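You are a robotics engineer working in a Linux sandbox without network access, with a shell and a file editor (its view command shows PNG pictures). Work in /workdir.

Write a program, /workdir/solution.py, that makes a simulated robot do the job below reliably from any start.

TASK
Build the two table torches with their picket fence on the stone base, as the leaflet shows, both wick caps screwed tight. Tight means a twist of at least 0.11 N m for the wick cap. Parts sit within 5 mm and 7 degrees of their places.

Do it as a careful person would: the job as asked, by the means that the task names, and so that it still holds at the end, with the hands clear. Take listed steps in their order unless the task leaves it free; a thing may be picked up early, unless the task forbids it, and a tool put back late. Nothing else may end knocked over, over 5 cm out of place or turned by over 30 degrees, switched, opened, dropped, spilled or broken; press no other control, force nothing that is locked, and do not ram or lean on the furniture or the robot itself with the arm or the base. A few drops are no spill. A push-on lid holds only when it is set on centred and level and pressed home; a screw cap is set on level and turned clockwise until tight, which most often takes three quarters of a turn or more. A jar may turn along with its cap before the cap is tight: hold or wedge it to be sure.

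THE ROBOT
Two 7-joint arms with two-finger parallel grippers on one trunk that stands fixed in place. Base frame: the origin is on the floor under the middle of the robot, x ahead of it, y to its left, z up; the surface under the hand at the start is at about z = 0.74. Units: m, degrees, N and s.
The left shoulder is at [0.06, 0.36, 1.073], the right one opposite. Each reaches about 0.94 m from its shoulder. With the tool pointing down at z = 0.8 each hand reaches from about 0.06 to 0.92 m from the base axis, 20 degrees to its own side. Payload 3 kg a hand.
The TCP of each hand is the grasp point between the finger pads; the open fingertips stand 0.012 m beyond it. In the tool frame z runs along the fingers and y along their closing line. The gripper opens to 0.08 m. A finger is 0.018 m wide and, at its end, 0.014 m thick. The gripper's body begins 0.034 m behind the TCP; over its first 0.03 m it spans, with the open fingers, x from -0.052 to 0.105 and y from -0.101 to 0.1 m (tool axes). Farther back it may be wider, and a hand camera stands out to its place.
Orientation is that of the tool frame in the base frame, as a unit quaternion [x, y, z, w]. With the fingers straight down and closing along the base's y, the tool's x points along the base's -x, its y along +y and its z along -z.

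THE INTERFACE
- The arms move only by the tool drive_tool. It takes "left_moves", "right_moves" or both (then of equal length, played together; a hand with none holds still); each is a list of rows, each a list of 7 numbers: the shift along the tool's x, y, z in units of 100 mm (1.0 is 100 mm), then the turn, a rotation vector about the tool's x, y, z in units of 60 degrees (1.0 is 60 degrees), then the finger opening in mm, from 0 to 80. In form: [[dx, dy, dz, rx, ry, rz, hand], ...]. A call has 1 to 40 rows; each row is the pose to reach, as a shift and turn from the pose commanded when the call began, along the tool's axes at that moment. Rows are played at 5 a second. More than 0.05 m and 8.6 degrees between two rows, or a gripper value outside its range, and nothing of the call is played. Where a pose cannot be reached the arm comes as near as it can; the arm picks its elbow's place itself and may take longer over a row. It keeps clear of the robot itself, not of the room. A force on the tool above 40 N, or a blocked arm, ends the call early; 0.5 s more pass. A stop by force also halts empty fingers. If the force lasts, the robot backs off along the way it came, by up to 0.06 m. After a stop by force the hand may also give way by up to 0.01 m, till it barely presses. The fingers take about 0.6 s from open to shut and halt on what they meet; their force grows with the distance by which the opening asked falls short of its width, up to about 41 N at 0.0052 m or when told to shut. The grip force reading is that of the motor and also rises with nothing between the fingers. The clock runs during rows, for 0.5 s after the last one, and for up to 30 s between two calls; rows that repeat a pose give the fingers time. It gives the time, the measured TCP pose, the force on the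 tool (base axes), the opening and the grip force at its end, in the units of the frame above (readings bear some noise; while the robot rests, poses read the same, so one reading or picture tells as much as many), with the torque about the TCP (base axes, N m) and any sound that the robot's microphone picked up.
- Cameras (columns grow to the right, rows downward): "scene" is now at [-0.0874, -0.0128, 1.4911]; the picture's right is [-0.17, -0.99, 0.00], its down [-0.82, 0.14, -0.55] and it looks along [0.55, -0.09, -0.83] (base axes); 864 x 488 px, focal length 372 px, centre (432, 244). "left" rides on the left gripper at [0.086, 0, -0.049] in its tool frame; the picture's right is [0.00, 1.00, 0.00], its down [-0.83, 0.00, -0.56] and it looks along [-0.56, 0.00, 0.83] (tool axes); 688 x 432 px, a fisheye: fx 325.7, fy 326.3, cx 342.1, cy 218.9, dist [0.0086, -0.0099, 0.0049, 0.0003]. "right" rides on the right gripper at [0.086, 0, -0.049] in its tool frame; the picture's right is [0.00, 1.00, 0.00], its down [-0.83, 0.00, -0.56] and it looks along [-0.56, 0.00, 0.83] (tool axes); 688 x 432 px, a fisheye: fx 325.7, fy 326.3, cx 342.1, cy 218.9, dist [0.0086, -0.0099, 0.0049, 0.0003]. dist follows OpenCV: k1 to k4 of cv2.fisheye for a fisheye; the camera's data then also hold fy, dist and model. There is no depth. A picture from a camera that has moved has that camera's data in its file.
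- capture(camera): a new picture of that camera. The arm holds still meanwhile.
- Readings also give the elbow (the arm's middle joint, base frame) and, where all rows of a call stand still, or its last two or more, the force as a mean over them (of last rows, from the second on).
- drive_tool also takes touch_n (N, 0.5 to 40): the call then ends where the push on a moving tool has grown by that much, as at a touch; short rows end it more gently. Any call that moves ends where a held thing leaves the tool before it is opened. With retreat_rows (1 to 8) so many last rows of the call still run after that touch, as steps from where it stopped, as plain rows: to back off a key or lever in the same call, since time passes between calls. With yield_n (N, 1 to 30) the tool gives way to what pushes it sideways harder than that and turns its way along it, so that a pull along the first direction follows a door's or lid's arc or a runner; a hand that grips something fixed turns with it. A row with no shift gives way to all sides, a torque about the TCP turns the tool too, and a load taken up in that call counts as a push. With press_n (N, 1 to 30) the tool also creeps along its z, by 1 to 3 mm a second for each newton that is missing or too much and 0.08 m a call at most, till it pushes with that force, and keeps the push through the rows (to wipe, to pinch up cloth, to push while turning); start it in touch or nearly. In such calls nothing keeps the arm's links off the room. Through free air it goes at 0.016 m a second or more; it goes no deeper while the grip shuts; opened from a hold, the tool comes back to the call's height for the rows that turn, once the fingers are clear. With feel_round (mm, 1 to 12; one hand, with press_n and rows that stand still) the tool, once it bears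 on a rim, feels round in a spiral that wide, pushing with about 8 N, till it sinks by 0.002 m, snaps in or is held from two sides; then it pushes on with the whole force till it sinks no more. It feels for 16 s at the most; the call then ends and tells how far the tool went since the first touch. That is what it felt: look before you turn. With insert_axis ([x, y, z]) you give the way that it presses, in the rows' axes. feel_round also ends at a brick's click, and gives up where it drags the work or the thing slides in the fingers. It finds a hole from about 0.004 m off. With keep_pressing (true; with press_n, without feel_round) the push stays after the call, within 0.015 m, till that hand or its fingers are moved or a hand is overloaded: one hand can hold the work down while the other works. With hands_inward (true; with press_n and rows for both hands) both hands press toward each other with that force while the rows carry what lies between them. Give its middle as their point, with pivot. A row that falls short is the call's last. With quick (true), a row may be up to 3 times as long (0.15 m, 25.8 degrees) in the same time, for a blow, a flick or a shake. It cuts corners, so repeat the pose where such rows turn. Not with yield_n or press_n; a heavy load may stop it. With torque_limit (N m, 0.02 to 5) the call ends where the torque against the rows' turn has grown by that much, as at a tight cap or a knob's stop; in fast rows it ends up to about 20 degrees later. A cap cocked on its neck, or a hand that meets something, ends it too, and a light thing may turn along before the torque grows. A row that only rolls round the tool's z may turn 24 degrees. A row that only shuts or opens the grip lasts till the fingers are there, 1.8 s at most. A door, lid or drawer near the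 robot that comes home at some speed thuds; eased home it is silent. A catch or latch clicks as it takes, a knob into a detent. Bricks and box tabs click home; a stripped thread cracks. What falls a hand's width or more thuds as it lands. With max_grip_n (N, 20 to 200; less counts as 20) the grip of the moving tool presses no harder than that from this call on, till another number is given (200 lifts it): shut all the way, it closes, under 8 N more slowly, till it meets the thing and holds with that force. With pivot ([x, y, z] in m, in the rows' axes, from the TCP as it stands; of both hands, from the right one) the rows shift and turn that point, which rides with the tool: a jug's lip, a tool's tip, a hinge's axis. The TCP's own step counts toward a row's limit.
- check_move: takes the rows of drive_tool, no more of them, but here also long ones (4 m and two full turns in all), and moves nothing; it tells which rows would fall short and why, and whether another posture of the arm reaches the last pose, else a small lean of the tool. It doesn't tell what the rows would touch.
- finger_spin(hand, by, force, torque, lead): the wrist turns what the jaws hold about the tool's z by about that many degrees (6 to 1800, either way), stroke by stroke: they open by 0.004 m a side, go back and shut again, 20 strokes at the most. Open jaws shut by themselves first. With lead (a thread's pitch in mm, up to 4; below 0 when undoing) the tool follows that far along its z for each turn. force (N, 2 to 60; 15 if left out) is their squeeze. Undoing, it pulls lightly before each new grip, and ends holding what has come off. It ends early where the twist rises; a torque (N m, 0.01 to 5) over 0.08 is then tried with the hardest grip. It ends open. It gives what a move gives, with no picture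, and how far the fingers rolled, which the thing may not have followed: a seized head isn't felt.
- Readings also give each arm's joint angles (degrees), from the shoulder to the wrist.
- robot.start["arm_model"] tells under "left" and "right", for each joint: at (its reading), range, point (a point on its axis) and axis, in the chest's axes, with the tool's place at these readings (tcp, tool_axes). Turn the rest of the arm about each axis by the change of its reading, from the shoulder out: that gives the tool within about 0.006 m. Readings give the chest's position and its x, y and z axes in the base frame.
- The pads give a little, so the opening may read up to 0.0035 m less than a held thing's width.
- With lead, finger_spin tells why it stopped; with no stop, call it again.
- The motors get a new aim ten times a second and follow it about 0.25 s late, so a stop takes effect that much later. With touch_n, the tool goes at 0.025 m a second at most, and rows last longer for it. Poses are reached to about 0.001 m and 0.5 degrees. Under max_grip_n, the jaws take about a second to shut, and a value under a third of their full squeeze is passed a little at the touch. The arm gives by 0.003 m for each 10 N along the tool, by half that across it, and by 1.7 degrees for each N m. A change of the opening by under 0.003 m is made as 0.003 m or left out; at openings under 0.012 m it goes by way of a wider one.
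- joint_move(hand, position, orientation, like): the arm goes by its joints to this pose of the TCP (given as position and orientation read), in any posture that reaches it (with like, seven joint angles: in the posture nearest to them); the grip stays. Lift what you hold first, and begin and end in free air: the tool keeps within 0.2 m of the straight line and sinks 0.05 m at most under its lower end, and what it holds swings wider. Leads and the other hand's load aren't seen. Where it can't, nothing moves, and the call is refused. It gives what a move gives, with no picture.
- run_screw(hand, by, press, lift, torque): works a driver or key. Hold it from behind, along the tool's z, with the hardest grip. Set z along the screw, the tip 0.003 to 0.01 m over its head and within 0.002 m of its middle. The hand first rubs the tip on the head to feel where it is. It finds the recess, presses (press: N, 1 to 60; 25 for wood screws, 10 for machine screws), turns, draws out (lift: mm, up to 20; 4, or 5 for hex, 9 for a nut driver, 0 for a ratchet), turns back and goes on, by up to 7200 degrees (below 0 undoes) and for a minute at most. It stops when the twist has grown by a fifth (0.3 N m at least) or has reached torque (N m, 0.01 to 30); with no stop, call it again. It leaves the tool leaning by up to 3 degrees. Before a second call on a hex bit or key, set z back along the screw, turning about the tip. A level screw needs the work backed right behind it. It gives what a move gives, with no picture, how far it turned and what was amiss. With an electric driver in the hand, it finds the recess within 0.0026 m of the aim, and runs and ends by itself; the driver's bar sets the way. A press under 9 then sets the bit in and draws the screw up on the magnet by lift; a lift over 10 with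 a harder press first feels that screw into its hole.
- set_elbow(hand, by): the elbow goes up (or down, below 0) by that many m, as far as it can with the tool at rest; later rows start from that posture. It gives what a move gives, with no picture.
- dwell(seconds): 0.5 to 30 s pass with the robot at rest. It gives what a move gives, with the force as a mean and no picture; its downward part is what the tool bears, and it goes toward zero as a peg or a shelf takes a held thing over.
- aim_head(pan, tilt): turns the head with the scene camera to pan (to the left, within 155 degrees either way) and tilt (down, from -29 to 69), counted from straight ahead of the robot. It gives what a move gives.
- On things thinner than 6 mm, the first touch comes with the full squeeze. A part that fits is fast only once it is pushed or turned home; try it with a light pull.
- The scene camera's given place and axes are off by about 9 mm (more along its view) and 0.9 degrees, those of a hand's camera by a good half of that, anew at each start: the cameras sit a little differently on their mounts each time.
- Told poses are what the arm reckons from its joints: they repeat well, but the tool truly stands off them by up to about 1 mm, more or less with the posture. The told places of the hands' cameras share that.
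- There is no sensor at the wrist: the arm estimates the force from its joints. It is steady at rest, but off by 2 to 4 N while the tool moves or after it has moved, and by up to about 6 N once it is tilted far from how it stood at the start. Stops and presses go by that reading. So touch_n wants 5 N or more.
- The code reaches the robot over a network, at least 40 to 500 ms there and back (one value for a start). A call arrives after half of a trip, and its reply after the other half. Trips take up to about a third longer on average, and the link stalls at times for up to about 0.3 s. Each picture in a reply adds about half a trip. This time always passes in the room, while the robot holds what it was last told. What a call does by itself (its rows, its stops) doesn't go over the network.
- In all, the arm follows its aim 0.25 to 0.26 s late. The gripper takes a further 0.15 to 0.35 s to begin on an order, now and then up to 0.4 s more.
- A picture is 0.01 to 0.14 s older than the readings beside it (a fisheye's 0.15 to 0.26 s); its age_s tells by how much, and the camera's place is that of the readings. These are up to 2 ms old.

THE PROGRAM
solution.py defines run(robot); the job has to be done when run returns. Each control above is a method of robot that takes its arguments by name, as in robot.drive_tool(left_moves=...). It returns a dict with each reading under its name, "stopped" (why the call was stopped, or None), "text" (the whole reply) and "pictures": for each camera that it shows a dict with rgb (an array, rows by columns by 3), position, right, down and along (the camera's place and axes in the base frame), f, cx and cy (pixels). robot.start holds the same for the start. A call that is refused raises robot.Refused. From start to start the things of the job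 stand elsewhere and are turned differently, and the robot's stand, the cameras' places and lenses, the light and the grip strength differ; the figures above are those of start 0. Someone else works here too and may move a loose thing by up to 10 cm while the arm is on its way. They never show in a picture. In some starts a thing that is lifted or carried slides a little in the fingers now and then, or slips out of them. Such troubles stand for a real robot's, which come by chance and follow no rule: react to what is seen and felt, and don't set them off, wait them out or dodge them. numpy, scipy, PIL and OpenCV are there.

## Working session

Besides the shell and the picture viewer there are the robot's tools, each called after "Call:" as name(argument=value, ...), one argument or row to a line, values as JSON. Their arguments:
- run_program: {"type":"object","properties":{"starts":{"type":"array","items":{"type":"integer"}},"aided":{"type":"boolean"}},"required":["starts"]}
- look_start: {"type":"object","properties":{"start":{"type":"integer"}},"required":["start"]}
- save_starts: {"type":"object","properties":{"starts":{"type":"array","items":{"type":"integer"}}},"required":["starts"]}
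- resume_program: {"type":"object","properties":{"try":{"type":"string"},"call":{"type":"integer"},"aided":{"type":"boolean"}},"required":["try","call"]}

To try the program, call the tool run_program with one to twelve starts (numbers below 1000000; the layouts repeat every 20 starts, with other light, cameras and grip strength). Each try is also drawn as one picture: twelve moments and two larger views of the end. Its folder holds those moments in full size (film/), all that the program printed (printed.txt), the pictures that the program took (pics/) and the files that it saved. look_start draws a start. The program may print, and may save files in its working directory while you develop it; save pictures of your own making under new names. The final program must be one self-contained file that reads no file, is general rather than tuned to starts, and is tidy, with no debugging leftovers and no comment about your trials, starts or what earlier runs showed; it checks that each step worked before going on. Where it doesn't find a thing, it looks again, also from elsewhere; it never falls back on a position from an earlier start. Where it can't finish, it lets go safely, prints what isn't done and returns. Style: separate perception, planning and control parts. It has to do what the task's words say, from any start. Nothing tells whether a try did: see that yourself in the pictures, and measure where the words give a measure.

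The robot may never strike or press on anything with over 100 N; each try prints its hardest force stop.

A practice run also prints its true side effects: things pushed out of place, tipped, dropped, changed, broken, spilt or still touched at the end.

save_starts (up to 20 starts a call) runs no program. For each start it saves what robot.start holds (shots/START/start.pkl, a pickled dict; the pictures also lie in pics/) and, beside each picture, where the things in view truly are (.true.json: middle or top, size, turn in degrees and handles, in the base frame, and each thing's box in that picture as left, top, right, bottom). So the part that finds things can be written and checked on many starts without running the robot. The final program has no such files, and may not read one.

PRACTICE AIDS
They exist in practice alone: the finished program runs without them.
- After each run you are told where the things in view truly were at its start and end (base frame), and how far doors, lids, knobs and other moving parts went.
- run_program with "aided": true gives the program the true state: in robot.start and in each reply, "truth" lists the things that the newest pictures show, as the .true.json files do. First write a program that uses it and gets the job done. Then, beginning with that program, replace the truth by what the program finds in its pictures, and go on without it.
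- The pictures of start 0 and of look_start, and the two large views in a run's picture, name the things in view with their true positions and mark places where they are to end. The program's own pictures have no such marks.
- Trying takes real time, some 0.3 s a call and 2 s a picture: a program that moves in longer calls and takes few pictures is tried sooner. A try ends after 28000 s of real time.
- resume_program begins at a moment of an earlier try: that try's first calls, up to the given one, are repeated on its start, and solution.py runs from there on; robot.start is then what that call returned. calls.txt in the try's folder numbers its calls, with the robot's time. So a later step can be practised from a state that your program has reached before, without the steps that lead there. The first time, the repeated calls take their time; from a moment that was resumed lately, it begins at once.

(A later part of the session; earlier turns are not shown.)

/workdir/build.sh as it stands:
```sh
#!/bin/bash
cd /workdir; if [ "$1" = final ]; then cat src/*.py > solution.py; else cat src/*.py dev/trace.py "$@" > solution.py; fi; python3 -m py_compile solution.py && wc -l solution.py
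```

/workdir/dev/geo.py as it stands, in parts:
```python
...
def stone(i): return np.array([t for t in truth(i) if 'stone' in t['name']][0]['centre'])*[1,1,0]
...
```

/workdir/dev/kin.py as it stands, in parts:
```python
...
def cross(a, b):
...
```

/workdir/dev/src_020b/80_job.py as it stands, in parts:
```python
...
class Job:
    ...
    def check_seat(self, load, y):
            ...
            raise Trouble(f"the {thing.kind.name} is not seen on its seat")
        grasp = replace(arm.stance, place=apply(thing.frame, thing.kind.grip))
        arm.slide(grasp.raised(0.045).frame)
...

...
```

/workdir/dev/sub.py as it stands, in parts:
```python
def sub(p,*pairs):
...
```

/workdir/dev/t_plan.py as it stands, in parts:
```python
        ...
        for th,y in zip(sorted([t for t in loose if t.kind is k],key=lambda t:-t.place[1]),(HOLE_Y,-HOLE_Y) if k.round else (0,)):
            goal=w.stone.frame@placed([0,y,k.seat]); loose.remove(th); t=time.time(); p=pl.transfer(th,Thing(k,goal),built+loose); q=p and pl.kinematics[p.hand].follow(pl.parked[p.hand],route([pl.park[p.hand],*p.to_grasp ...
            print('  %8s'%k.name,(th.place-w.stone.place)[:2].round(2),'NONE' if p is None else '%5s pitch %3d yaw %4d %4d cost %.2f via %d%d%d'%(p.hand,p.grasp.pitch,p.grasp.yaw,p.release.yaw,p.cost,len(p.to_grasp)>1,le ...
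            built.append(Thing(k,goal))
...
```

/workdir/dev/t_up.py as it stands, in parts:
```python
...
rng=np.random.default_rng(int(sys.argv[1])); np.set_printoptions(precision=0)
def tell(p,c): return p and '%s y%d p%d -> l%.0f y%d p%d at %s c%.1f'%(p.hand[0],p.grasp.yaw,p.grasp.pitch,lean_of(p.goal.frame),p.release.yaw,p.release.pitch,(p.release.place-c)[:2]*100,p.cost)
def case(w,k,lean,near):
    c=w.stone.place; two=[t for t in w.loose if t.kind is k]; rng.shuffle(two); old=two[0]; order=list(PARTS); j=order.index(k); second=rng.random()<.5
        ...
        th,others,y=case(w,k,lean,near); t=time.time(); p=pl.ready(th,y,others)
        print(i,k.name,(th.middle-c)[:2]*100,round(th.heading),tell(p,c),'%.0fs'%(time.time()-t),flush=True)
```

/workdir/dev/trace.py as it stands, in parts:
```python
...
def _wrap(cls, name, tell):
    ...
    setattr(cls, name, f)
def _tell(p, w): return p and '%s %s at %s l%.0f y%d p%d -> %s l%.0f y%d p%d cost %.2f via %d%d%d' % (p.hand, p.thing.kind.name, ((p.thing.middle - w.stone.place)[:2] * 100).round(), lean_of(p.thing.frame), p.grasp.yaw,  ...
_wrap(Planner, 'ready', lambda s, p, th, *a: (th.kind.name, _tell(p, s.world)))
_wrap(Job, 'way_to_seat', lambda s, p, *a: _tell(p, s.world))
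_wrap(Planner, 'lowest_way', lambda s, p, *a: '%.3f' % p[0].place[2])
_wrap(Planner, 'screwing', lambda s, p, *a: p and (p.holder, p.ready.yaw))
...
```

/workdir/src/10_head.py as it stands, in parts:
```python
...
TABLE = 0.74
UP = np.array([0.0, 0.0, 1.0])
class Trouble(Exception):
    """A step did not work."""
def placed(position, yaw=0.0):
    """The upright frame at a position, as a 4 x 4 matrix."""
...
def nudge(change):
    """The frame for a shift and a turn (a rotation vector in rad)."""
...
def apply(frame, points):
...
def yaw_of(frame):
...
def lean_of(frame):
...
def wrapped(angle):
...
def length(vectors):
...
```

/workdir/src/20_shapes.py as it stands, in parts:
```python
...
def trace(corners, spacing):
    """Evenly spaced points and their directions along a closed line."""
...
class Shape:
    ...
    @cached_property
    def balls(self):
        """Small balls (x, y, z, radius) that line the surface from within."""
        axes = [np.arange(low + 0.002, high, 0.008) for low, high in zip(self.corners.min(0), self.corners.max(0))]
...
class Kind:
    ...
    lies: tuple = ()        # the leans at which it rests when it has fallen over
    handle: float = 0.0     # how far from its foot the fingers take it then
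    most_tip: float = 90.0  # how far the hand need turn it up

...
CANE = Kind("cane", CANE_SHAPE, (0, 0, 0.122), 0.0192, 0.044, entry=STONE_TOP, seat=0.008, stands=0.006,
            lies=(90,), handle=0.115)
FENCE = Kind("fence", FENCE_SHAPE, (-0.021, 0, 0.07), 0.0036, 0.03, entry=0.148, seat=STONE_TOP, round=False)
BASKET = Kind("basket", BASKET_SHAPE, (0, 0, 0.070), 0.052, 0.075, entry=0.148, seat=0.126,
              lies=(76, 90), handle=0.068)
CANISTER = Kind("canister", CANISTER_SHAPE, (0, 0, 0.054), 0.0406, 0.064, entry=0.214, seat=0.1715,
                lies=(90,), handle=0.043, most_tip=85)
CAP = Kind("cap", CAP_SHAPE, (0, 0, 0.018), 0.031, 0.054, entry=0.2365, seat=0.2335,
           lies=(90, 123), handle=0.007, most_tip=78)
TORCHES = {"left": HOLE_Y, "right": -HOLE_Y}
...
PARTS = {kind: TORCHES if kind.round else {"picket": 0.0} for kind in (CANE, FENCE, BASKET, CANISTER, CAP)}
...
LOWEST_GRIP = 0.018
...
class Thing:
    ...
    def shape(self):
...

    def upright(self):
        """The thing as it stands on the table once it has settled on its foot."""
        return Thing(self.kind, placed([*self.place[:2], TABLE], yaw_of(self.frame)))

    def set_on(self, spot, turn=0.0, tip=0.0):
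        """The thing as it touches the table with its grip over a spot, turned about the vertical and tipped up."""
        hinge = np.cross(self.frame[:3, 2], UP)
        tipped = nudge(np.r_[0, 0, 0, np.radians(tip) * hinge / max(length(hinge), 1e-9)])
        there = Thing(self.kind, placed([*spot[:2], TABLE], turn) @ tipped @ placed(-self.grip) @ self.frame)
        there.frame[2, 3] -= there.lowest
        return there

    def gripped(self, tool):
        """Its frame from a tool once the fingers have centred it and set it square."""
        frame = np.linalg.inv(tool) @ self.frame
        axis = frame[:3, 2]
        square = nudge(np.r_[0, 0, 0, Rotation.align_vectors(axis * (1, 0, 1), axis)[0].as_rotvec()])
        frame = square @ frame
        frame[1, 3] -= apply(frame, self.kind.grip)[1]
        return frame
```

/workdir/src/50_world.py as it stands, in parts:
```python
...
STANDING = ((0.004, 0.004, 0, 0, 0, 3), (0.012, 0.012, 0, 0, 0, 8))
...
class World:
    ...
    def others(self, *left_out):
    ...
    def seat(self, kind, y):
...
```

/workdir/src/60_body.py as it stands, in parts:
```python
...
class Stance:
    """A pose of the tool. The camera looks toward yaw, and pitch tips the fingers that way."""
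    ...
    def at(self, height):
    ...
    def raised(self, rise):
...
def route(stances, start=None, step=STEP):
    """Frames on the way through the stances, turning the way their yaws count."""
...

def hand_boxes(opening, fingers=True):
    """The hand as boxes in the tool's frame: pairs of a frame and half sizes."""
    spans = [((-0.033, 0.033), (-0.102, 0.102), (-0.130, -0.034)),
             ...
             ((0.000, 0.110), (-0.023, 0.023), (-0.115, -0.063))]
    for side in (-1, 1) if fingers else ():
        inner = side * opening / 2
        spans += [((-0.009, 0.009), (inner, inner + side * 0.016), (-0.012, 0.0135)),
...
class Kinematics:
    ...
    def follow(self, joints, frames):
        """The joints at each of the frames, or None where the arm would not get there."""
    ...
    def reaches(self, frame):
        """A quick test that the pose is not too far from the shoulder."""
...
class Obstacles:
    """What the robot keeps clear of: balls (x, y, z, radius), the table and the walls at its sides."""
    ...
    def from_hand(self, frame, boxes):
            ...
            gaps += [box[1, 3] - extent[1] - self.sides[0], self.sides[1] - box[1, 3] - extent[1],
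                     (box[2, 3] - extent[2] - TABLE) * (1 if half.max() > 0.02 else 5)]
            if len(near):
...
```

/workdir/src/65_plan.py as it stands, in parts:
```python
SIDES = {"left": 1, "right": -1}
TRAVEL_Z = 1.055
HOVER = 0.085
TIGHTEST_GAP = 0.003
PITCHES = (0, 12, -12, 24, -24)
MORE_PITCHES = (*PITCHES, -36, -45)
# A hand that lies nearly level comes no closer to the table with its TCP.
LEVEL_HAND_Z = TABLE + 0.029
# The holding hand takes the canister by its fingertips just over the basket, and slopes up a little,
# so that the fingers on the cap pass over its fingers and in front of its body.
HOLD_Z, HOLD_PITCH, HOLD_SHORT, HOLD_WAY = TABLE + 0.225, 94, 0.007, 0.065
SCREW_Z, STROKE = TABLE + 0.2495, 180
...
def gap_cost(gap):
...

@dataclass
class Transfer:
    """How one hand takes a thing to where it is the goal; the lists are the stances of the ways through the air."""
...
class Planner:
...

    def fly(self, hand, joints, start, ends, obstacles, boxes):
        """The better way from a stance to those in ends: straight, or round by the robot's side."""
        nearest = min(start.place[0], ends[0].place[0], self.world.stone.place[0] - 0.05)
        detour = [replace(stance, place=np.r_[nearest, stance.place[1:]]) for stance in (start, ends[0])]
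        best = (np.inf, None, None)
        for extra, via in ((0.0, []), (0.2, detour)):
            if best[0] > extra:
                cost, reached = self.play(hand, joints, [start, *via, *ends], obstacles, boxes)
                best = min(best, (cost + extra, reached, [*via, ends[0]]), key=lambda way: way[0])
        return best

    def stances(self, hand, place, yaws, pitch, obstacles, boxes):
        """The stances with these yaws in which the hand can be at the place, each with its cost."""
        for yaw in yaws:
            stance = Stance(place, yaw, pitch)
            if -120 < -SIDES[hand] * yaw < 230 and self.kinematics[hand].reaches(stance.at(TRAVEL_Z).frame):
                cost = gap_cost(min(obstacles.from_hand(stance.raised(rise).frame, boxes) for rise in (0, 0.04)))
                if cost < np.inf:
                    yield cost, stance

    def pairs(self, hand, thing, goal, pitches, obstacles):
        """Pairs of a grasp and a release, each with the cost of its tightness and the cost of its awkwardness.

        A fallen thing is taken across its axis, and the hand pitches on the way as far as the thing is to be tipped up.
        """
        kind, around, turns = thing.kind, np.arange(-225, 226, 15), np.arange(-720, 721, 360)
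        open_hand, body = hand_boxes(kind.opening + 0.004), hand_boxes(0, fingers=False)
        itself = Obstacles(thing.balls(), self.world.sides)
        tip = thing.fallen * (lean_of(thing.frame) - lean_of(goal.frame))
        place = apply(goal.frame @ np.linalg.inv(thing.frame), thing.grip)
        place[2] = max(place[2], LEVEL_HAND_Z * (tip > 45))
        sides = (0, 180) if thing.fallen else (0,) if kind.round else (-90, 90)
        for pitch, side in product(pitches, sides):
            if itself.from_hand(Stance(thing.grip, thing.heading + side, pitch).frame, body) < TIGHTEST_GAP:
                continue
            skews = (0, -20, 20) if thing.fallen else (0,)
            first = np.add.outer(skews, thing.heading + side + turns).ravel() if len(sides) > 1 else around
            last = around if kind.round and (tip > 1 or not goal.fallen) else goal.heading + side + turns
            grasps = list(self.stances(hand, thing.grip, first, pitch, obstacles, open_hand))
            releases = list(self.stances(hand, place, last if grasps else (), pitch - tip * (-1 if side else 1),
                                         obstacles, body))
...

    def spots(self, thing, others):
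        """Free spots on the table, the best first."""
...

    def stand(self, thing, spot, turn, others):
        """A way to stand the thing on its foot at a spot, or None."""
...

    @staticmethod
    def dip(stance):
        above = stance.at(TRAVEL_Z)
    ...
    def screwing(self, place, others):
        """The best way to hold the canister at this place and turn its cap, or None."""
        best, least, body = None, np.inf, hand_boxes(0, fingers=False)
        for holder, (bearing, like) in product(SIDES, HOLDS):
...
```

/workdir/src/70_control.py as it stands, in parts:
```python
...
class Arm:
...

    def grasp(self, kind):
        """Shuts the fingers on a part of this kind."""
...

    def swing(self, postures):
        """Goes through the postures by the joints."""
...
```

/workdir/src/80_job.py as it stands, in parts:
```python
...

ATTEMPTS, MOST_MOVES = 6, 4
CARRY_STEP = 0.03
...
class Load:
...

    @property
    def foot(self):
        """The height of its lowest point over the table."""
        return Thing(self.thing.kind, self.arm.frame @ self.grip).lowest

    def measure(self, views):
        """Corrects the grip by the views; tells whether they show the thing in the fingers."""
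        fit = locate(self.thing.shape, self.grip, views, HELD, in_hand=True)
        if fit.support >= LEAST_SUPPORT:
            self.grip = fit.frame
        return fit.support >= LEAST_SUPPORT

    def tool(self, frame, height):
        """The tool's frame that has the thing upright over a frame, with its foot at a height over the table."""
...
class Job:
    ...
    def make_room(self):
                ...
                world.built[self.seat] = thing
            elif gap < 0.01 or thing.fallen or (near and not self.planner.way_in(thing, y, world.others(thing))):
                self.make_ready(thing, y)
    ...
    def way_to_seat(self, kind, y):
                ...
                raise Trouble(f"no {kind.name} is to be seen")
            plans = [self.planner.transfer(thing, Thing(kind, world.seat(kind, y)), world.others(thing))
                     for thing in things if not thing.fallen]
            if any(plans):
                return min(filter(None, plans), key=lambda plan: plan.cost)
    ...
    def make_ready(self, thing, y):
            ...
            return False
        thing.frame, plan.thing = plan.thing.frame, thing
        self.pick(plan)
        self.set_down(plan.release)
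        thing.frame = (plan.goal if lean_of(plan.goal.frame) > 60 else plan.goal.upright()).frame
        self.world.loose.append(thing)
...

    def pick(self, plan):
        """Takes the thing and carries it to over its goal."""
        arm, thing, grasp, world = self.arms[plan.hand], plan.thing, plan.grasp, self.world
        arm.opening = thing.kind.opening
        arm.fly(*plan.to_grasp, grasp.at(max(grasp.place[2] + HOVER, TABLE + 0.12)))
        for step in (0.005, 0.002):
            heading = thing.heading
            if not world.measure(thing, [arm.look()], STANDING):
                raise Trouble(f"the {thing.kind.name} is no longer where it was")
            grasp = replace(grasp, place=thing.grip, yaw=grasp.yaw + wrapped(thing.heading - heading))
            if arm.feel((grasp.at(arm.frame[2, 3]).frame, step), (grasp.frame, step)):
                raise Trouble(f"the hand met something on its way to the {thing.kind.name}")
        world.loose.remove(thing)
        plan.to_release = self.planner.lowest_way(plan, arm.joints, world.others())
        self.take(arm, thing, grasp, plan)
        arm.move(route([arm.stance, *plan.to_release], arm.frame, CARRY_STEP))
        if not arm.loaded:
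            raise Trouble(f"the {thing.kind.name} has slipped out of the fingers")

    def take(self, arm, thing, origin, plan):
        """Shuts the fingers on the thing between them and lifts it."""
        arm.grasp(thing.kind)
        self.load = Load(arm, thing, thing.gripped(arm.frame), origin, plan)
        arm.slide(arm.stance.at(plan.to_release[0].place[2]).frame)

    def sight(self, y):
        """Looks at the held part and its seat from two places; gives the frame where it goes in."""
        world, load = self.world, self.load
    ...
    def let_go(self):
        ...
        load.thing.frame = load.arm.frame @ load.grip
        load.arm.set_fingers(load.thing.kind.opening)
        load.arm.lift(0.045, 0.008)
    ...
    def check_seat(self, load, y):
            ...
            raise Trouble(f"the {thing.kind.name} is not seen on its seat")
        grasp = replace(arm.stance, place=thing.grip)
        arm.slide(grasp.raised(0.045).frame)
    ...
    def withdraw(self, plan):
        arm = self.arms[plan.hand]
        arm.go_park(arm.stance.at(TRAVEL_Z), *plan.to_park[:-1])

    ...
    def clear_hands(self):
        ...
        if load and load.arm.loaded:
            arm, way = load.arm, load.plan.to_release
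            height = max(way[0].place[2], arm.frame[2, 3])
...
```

```bash
cd /workdir/dev; python3 - <<'EOF'
from sub import sub
sub('src/20_shapes.py',
("    handle: float = 0.0     # how far from its foot the fingers take it then\n","    handles: tuple = ()     # how far from its foot the fingers may take it then\n"),
("handle=0.115)","handles=(0.115, 0.07, 0.025))"),("handle=0.068)","handles=(0.068, 0.01))"),("handle=0.043,","handles=(0.043, 0.0325),"),("handle=0.007,","handles=(0.007,),"),
(('    @property\n    def heading','    def balls(self):\n        return np.c_[apply'),'''    @property
    def heading(self):
        """The way its foot points if it has fallen; else the way its x points, if that matters."""
        if self.fallen:
            return np.degrees(np.arctan2(-self.frame[1, 2], -self.frame[0, 2]))
        return 0.0 if self.kind.round else yaw_of(self.frame)

    def grips(self):
        """The points at which the fingers may take it."""
        points = apply(self.frame, np.outer(self.kind.handles, UP) if self.fallen else [self.kind.grip])
        return np.maximum(points, (-np.inf, -np.inf, TABLE + LOWEST_GRIP))

'''),
(('    def upright(self)',None),'''    def upright(self):
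        """The thing as it stands on the table once it has settled on its foot."""
        return Thing(self.kind, placed([*self.middle[:2], TABLE], yaw_of(self.frame)))

    def set_on(self, spot, turn=0.0, tip=0.0):
        """The thing as it touches the table with its middle over a spot, turned about the vertical and tipped up."""
        hinge = np.cross(self.frame[:3, 2], UP)
        tipped = nudge(np.r_[0, 0, 0, np.radians(tip) * hinge / max(length(hinge), 1e-9)])
        there = Thing(self.kind, placed([*spot[:2], TABLE], turn) @ tipped @ placed(-self.middle) @ self.frame)
        there.frame[2, 3] -= there.lowest
        return there

    def span(self, tool):
        """How far a tool's fingers have to be apart to pass on both sides of it."""
        balls = Thing(self.kind, np.linalg.inv(tool) @ self.frame).balls()
        between = balls[np.abs(balls[:, 0]) - balls[:, 3] < 0.012]
        return 2 * (np.abs(between[:, 1]) + between[:, 3]).max(initial=0)

    def gripped(self, tool):
        """Its frame from a tool once the fingers have set it square and centred it."""
        frame = np.linalg.inv(tool) @ self.frame
        axis = frame[:3, 2]
        if abs(axis[1]) < 0.7:
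            frame = nudge(np.r_[0, 0, 0, Rotation.align_vectors(axis * (1, 0, 1), axis)[0].as_rotvec()]) @ frame
            frame[1, 3] -= apply(frame, self.kind.grip)[1]
        return frame
'''))
sub('src/60_body.py',
('def hand_boxes(opening, fingers=True):\n    """The hand as boxes in the tool\'s frame: pairs of a frame and half sizes."""','@cache\ndef hand_boxes(opening=None):\n    """The hand as boxes in the tool\'s frame, each a frame and half sizes; with an opening, the fingers too."""'),
('(-1, 1) if fingers else ()','(-1, 1) if opening else ()'),
('inner = side * opening / 2','inner = side * (opening / 2 + 0.002)'),
('(1 if half.max() > 0.02 else 5)','(2 if half.max() > 0.02 else 5)'))
sub('src/65_plan.py',
('LEVEL_HAND_Z = TABLE + 0.029\n','LEVEL_HAND_Z = TABLE + 0.029\nAROUND = range(0, 360, 15)\nMOST_TRIES = 120\n'),
(('@dataclass\nclass Transfer','@dataclass\nclass Screwing'),'''def facing(hand, place, yaw, pitch):
    """A stance, with its yaw counted within the turn that the hand's wrist can make."""
    middle = -55 * SIDES[hand]
    return Stance(place, middle + wrapped(yaw - middle), pitch)


@dataclass(eq=False)
class Grasp:
    """A hand round a thing. Its yaw differs from the thing's heading by side, and by skew till the fingers shut."""
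    hand: str
    thing: Thing
    stance: Stance
    opening: float
    side: float
    skew: float
    tightness: float
    approach: "Way" = None


@dataclass
class Way:
    """A way through the air, with the joints at its end."""
    cost: float
    joints: np.ndarray = None
    stances: list = None


@dataclass
class Transfer:
    """How a hand takes a thing to where it is the goal."""
    grasp: Grasp
    goal: Thing
    release: Stance
    carry: list
    retreat: list
    cost: float


'''),
(('    def fly(self','    def spots(self'),'''    def fly(self, hand, joints, start, ends, obstacles, boxes):
        """The better way from a stance to those in ends: straight, or round by the robot's side."""
        nearest = min(start.place[0], ends[0].place[0], self.world.stone.place[0] - 0.05)
        detour = [replace(stance, place=np.r_[nearest, stance.place[1:]]) for stance in (start, ends[0])]
        best = Way(np.inf)
        for extra, via in ((0.0, []), (0.2, detour)):
            if best.cost > extra:
                cost, reached = self.play(hand, joints, [start, *via, *ends], obstacles, boxes)
                best = min(best, Way(cost + extra, reached, [*via, ends[0]]), key=lambda way: way.cost)
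        return best

    def tightness(self, hand, stance, obstacles, boxes):
        """The cost of having the hand in a stance."""
        if not self.kinematics[hand].reaches(stance.at(TRAVEL_Z).frame):
            return np.inf
        return gap_cost(min(obstacles.from_hand(stance.raised(rise).frame, boxes) for rise in (0, 0.04)))

    def grasps(self, thing, others, pitches=PITCHES):
        """The ways for a hand to be round the thing. One that has fallen may be taken askew."""
        found, itself = [], Obstacles(thing.balls(), self.world.sides)
        for hand in SIDES:
            obstacles = self.obstacles(hand, others)
            for place, offset, pitch in product(thing.grips(), AROUND if thing.kind.round else (90, 270), pitches):
                stance = facing(hand, place, thing.heading + offset, pitch)
                opening = round(thing.span(stance.frame) + 0.014, 3) if thing.fallen else thing.kind.opening
                tightness = self.tightness(hand, stance, obstacles, hand_boxes(opening)) if opening <= 0.08 else np.inf
                if tightness < np.inf and itself.from_hand(stance.frame, hand_boxes()) > TIGHTEST_GAP:
                    side = 180 * (90 < offset <= 270) if thing.fallen else offset
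                    found.append(Grasp(hand, thing, stance, opening, side, abs(wrapped(offset - side)), tightness))
        return sorted(found, key=lambda grasp: grasp.tightness)

    def approach(self, grasp, obstacles):
        if grasp.approach is None:
            grasp.approach = self.fly(grasp.hand, self.parked[grasp.hand], self.park[grasp.hand],
                                      self.dip(grasp.stance), obstacles, hand_boxes(grasp.opening))
        return grasp.approach

    def pairs(self, grasps, goal, obstacles):
        """Each grasp with each release that suits it, and with the least cost and the awkwardness of the pair.

        The hand pitches on the way by as much as a fallen thing is to be tipped up.
        """
        @cache
        def releases(hand, place, yaws, pitch):
            stances = [facing(hand, np.array(place), yaw, pitch) for yaw in yaws]
            return [(self.tightness(hand, stance, obstacles[hand], hand_boxes()), stance) for stance in stances]

        for grasp in grasps:
            hand, thing, first = grasp.hand, grasp.thing, grasp.stance
            tip = thing.fallen * round(lean_of(thing.frame) - lean_of(goal.frame), 1)
            if tip and grasp.skew > 15:
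                continue
            x, y, z = apply(goal.frame @ np.linalg.inv(thing.frame), first.place)
            yaws = AROUND if thing.kind.round and (tip or not thing.fallen) else (goal.heading + grasp.side,)
            for tightness, last in releases(hand, (x, y, max(z, LEVEL_HAND_Z * (abs(tip) > 45))), yaws,
                                            first.pitch + (tip if grasp.side else -tip)):
                awkward = ((abs(first.pitch) + abs(last.pitch) + grasp.skew) / 40 + abs(last.yaw - first.yaw) / 800
                           + (abs(first.yaw) + abs(last.yaw)) / 400 + length(thing.place - self.park[hand].place))
                yield grasp.tightness + tightness + awkward, awkward, grasp, last

    def transfer(self, grasps, goal, others):
        """The best way to take a thing to the goal by one of the grasps and past the other things, or None."""
        best, bound, tries = None, np.inf, Counter()
        obstacles = {hand: self.obstacles(hand, others) for hand in SIDES}
        for least, cost, grasp, release in sorted(self.pairs(grasps, goal, obstacles), key=lambda pair: pair[0]):
            if least >= bound - 0.1 or tries.total() >= MOST_TRIES:
                break
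            hand = grasp.hand
            if tries[release] > 1 or (cost := cost + self.approach(grasp, obstacles[hand]).cost) >= bound:
                continue
            tries[release] += 1
            carry = self.fly(hand, grasp.approach.joints, grasp.approach.stances[-1], self.dip(release),
                             obstacles[hand], hand_boxes())
            if (cost := cost + carry.cost) >= bound:
                continue
            retreat = self.fly(hand, carry.joints, carry.stances[-1], [self.park[hand]],
                               obstacles[hand], hand_boxes(grasp.opening))
            if (cost := cost + retreat.cost) < bound:
                best, bound = Transfer(grasp, goal, release, carry.stances, retreat.stances, cost), cost
        return best

    def lowest_carry(self, plan, joints, others):
        """The plan's carry at the least height at which the hand and its load pass freely."""
        hand, thing, start = plan.grasp.hand, plan.grasp.thing, plan.grasp.stance
        obstacles, corners = self.obstacles(hand, others), thing.shape.corners
        load = thing.gripped(start.frame) @ placed((corners.max(axis=0) + corners.min(axis=0)) / 2)
        boxes = [*hand_boxes(thing.kind.width), (load, np.ptp(corners, axis=0) / 2)]
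        for height in np.arange(max(start.place[2], plan.release.place[2]) + 0.025, TRAVEL_Z, 0.015):
            way = [stance.at(height) for stance in (start, *plan.carry)]
            postures = self.kinematics[hand].follow(joints, route([start, *way]))
            if postures and self.cost(hand, postures[-len(route(way)) - 1:], obstacles, boxes) < 0.3:
                return way[1:]
        return plan.carry

    def to_seat(self, thing, y, others):
        """The best way for a standing part to its seat, or None."""
        return self.transfer(self.grasps(thing, others), Thing(thing.kind, self.world.seat(thing.kind, y)), others)

    def will_fit(self, thing, y, others):
        """Whether a standing part will have a good way to its seat once the earlier parts are built in."""
        earlier = list(PARTS)[:list(PARTS).index(thing.kind)]
        torches = [Thing(kind, self.world.seat(kind, at)) for kind in earlier for at in PARTS[kind].values()]
        plan = self.to_seat(thing, y, torches + [other for other in others if other.kind not in earlier])
        return plan is not None and plan.cost < 3.5

'''),
(('    def stand(self','    @staticmethod\n    def dip'),'''    def stand(self, thing, grasps, spot, turn, others):
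        """The ways to stand the thing at a spot; a cane stands on either end."""
        lean = lean_of(thing.frame)
        tips = (lean, lean - 180) if thing.kind is CANE and lean > 60 else (min(lean, thing.kind.most_tip),)
        return list(filter(None, (self.transfer(grasps, thing.set_on(spot, turn, tip), others) for tip in tips)))

    def ready(self, thing, y, others):
        """A way to stand a part on a spot from which it can be taken to its seat, or None.

        Failing that, a fallen part is laid on such a spot so that it can be stood up there.
        """
        grasps, good, plans = self.grasps(thing, others, MORE_PITCHES), [], []
        obstacles = {hand: self.obstacles(hand, others) for hand in SIDES}
        if not any(self.approach(grasp, obstacles[grasp.hand]).cost < np.inf for grasp in grasps):
            return None
        for spot, turn in product(self.spots(thing, others), [0] if thing.kind.round else range(0, 360, 90)):
            there = thing.set_on(spot, turn).upright()
            if len(plans) < 3 and self.is_free(there, others) and self.will_fit(there, y, others):
                good.append(spot)
                plans += self.stand(thing, grasps, spot, turn, others)
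        if plans:
            return min(plans, key=lambda plan: plan.cost)
        for spot, turn in product(good if thing.fallen else (), range(0, 360, 45)):
            there = thing.set_on(spot, turn)
            if self.is_free(there, others) and (plan := self.transfer(grasps, there, others)):
                if self.stand(there, self.grasps(there, others, MORE_PITCHES), spot, 0, others):
                    return plan
        return None

'''),
('best, least, body = None, np.inf, hand_boxes(0, fingers=False)','best, least, body = None, np.inf, hand_boxes()'))
sub('src/70_control.py',
(('    def grasp(self, kind)','    def swing('),'''    def grasp(self, kind, square=True):
        """Shuts the fingers on a part of this kind; its width is known if they take it square."""
        self.set_fingers(max(0.0, kind.width - SQUEEZE) * square)
        if not self.loaded or square and abs(self.width - kind.width) > 0.005:
            raise Trouble(f"the fingers did not close on the {kind.name}")

'''))
sub('src/80_job.py',
('ATTEMPTS, MOST_MOVES = 6, 4','ATTEMPTS, MOST_MOVES = 8, 4'),
('self.planner.way_in(','self.planner.will_fit('),
('''            plans = [self.planner.transfer(thing, Thing(kind, world.seat(kind, y)), world.others(thing))
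                     for thing in things if not thing.fallen]
''','''            plans = [self.planner.to_seat(thing, y, world.others(thing)) for thing in things if not thing.fallen]
'''),
('        thing.frame, plan.thing = plan.thing.frame, thing\n',''),
('(plan.goal if lean_of(plan.goal.frame) > 60 else','(plan.goal if 60 < lean_of(plan.goal.frame) < 170 else'),
(('    def pick(self','    def sight('),'''    def pick(self, plan):
        """Takes the thing and carries it to over its goal."""
        arm, thing, stance, world = self.arms[plan.grasp.hand], plan.grasp.thing, plan.grasp.stance, self.world
        arm.opening = plan.grasp.opening
        arm.fly(*plan.grasp.approach.stances, stance.at(max(stance.place[2] + HOVER, TABLE + 0.12)))
        for step in (0.005, 0.002):
            before = Thing(thing.kind, thing.frame)
            if not world.measure(thing, [arm.look()], STANDING):
                raise Trouble(f"the {thing.kind.name} is no longer where it was")
            stance = replace(stance, place=apply(thing.frame @ np.linalg.inv(before.frame), stance.place),
                             yaw=stance.yaw + wrapped(thing.heading - before.heading))
            if arm.feel((stance.at(arm.frame[2, 3]).frame, step), (stance.frame, step)):
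                raise Trouble(f"the hand met something on its way to the {thing.kind.name}")
        world.loose.remove(thing)
        plan.carry = self.planner.lowest_carry(plan, arm.joints, world.others())
        self.take(arm, thing, stance, plan)
        arm.move(route([arm.stance, *plan.carry], arm.frame, CARRY_STEP))
        if not arm.loaded:
            raise Trouble(f"the {thing.kind.name} has slipped out of the fingers")

    def take(self, arm, thing, origin, plan):
        """Shuts the fingers on the thing between them and lifts it."""
        arm.grasp(thing.kind, square=not thing.fallen)
        self.load = Load(arm, thing, thing.gripped(arm.frame), origin, plan)
        arm.slide(arm.stance.at(plan.carry[0].place[2]).frame)

'''),
('load.arm.set_fingers(load.thing.kind.opening)','load.arm.set_fingers(load.plan.grasp.opening)'),
('place=thing.grip)','place=apply(thing.frame, thing.kind.grip))'),
('''        arm = self.arms[plan.hand]
        arm.go_park(arm.stance.at(TRAVEL_Z), *plan.to_park[:-1])''','''        arm = self.arms[plan.grasp.hand]
        arm.go_park(arm.stance.at(TRAVEL_Z), *plan.retreat[:-1])'''),
('load.arm, load.plan.to_release','load.arm, load.plan.carry'))
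sub('dev/trace.py',
(('def _tell(p, w)','_wrap(Planner, \'ready\''),"""def _tell(p, w): g = p and p.grasp; return p and '%s %s at %s l%.0f y%d p%d sk%d o%.0f -> %s l%.0f y%d p%d z%.3f cost %.2f via %d%d%d' % (g.hand[0], g.thing.kind.name, ((g.thing.middle - w.stone.place)[:2] * 100).round(), lean_of(g.thing.frame), g.stance.yaw, g.stance.pitch, g.skew, g.opening * 1000, ((p.goal.middle - w.stone.place)[:2] * 100).round(), lean_of(p.goal.frame), p.release.yaw, p.release.pitch, p.release.place[2], p.cost, len(g.approach.stances) > 1, len(p.carry) > 1, len(p.retreat) > 1)
"""),("'lowest_way'","'lowest_carry'"))
sub('dev/t_plan.py',
("p=pl.transfer(th,Thing(k,goal),built+loose); q=p and pl.kinematics[p.hand].follow(pl.parked[p.hand],route([pl.park[p.hand],*p.to_grasp,p.grasp]))[-1]; h=p and pl.lowest_way(p,q,built+loose)[0].place[2]","p=pl.to_seat(th,y,built+loose); g=p and p.grasp; h=0"),
("(p.hand,p.grasp.pitch,p.grasp.yaw,p.release.yaw,p.cost,len(p.to_grasp)>1,len(p.to_release)>1,len(p.to_park)>1)","(g.hand,g.stance.pitch,g.stance.yaw,p.release.yaw,p.cost,len(g.approach.stances)>1,len(p.carry)>1,len(p.retreat)>1)"))
sub('dev/t_up.py',(("def tell(p,c)","def case("),"""def tell(p,c): g=p and p.grasp; return p and '%s y%d p%d sk%d -> l%.0f y%d p%d at %s c%.1f'%(g.hand[0],g.stance.yaw,g.stance.pitch,g.skew,lean_of(p.goal.frame),p.release.yaw,p.release.pitch,(p.release.place-c)[:2]*100,p.cost)
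"""),("tell(p,c),'%.0fs'","tell(p,c) or 'NONE %d %d'%(len(pl.grasps(th,others,MORE_PITCHES)),len(pl.grasps(th,[o for o in others if o not in w.loose],MORE_PITCHES))),'%.0fs'"))
EOF
python3 t_plan.py 4 | cut -c1-110; timeout 500 python3 t_up.py 1 3 18 > /tmp/o1 & timeout 500 python3 t_up.py 2 1 4 > /tmp/o2; wait; cat /tmp/o1 /tmp/o2
```

```text
start 4 [0.6  0.03] 9 [-23. -11.  27. 128.   6.  62.   0.]
      cane [-0.01  0.24]  left pitch   0 yaw   75   45 cost 0.69 via 000 0 0.6s
      cane [-0.01  0.17]  left pitch   0 yaw   45    0 cost 0.55 via 000 0 0.9s
     fence [-0.13 -0.13] right pitch   0 yaw  -80   90 cost 6.04 via 000 0 0.3s
    basket [-0.05  0.36]  left pitch   0 yaw    0    0 cost 0.34 via 000 0 0.5s
    basket [-0.1   0.17]  left pitch   0 yaw    0    0 cost 0.46 via 000 0 0.9s
  canister [0.17 0.07]  left pitch   0 yaw   15   15 cost 2.71 via 000 0 3.7s
  canister [ 0.07 -0.24] right pitch   0 yaw    0    0 cost 0.38 via 000 0 0.6s
       cap [-0.13 -0.28] right pitch   0 yaw   60   45 cost 0.71 via 000 0 1.2s  screw ('left', -90, 30) 0.4s
       cap [-0.11 -0.34] right pitch   0 yaw   45   15 cost 0.59 via 000 0 0.6s  screw ('right', 90, -30) 0.3s
3 cane [-5. 30.] -118 NONE 0 93 3s
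3 cane [ 1. 15.] -11 NONE 0 0 5s
3 basket [-10.  35.] 77 l y91 p12 sk15 -> l0 y60 p-64 at [-12.  33.] c3.0 5s
3 basket [-11.  21.] 27 l y42 p12 sk15 -> l0 y45 p-64 at [-12.  22.] c2.9 7s
3 canister [ -9. -16.] -127 r y52 p0 sk0 -> l90 y52 p0 at [ -8. -24.] c0.9 24s
3 canister [  3. -24.] -42 r y-42 p12 sk0 -> l5 y135 p-73 at [ 12. -33.] c5.5 7s
3 cap [-14. -31.] 161 r y175 p24 sk15 -> l45 y0 p-54 at [-13. -24.] c5.6 10s
3 cap [ -2. -23.] -177 r y167 p24 sk15 -> l45 y0 p-54 at [ -4. -32.] c5.8 7s
18 cane [-2. 18.] 167 l y-163 p0 sk30 -> l90 y-148 p0 at [-1. 42.] c5.8 10s
18 cane [ 3. 17.] -161 l y-115 p-12 sk45 -> l90 y-160 p-12 at [-2. 42.] c7.4 8s
18 basket [-16.  29.] -43 l y-43 p24 sk0 -> l0 y-30 p-52 at [-12.  33.] c2.4 3s
18 basket [-11.  24.] -76 l y-75 p24 sk0 -> l0 y-30 p-52 at [-12.  33.] c2.6 3s
18 canister [-16. -26.] -27 r y-12 p24 sk15 -> l5 y135 p-61 at [-12. -36.] c3.4 6s
18 canister [-12.  -4.] 98 r y8 p0 sk90 -> l90 y-81 p0 at [-12. -36.] c3.2 5s
18 cap [-15. -16.] -175 r y170 p24 sk15 -> l45 y0 p-54 at [-13. -25.] c5.8 5s
18 cap [ -9. -10.] 146 r y-3 p0 sk30 -> l123 y-33 p0 at [-13. -24.] c1.9 6s
1 cane [-12.  33.] -8 NONE 19 268 3s
1 cane [-10.  16.] -17 r y132 p0 sk30 -> l90 y27 p0 at [ -4. -32.] c4.8 22s
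1 basket [-3. 44.] -57 l y-56 p24 sk0 -> l0 y-105 p-52 at [-2. 40.] c3.0 12s
1 basket [ 7. 20.] 56 l y-123 p-24 sk0 -> l0 y-45 p52 at [-2. 40.] c5.7 12s
1 canister [ -4. -17.] 132 r y117 p24 sk15 -> l5 y15 p-61 at [ -9. -29.] c3.9 8s
1 canister [ -2. -16.] 76 r y60 p24 sk15 -> l5 y30 p-61 at [ -8. -34.] c4.2 6s
1 cap [-11. -16.] -118 r y-102 p12 sk15 -> l123 y-117 p12 at [-12. -25.] c3.8 23s
1 cap [  9. -21.] 159 r y-21 p0 sk0 -> l123 y68 p0 at [  6. -27.] c1.5 18s
4 cane [ 9. 20.] -54 l y-99 p-12 sk45 -> l90 y-144 p-12 at [10. -8.] c8.2 22s
4 cane [-7.  9.] -100 NONE 0 0 4s
4 basket [-14.  18.] 170 l y-9 p-24 sk0 -> l0 y15 p52 at [-12.  10.] c2.9 24s
4 basket [-7. 26.] 47 l y47 p-12 sk0 -> l0 y90 p-88 at [-10.  28.] c6.1 7s
4 canister [18. -4.] 169 NONE 0 0 1s
4 canister [10.  3.] 124 NONE 21 21 4s
4 cap [-13. -27.] -27 r y-26 p24 sk0 -> l45 y45 p-54 at [  3. -39.] c4.8 7s
4 cap [11. -7.] 107 NONE 9 9 3s
```

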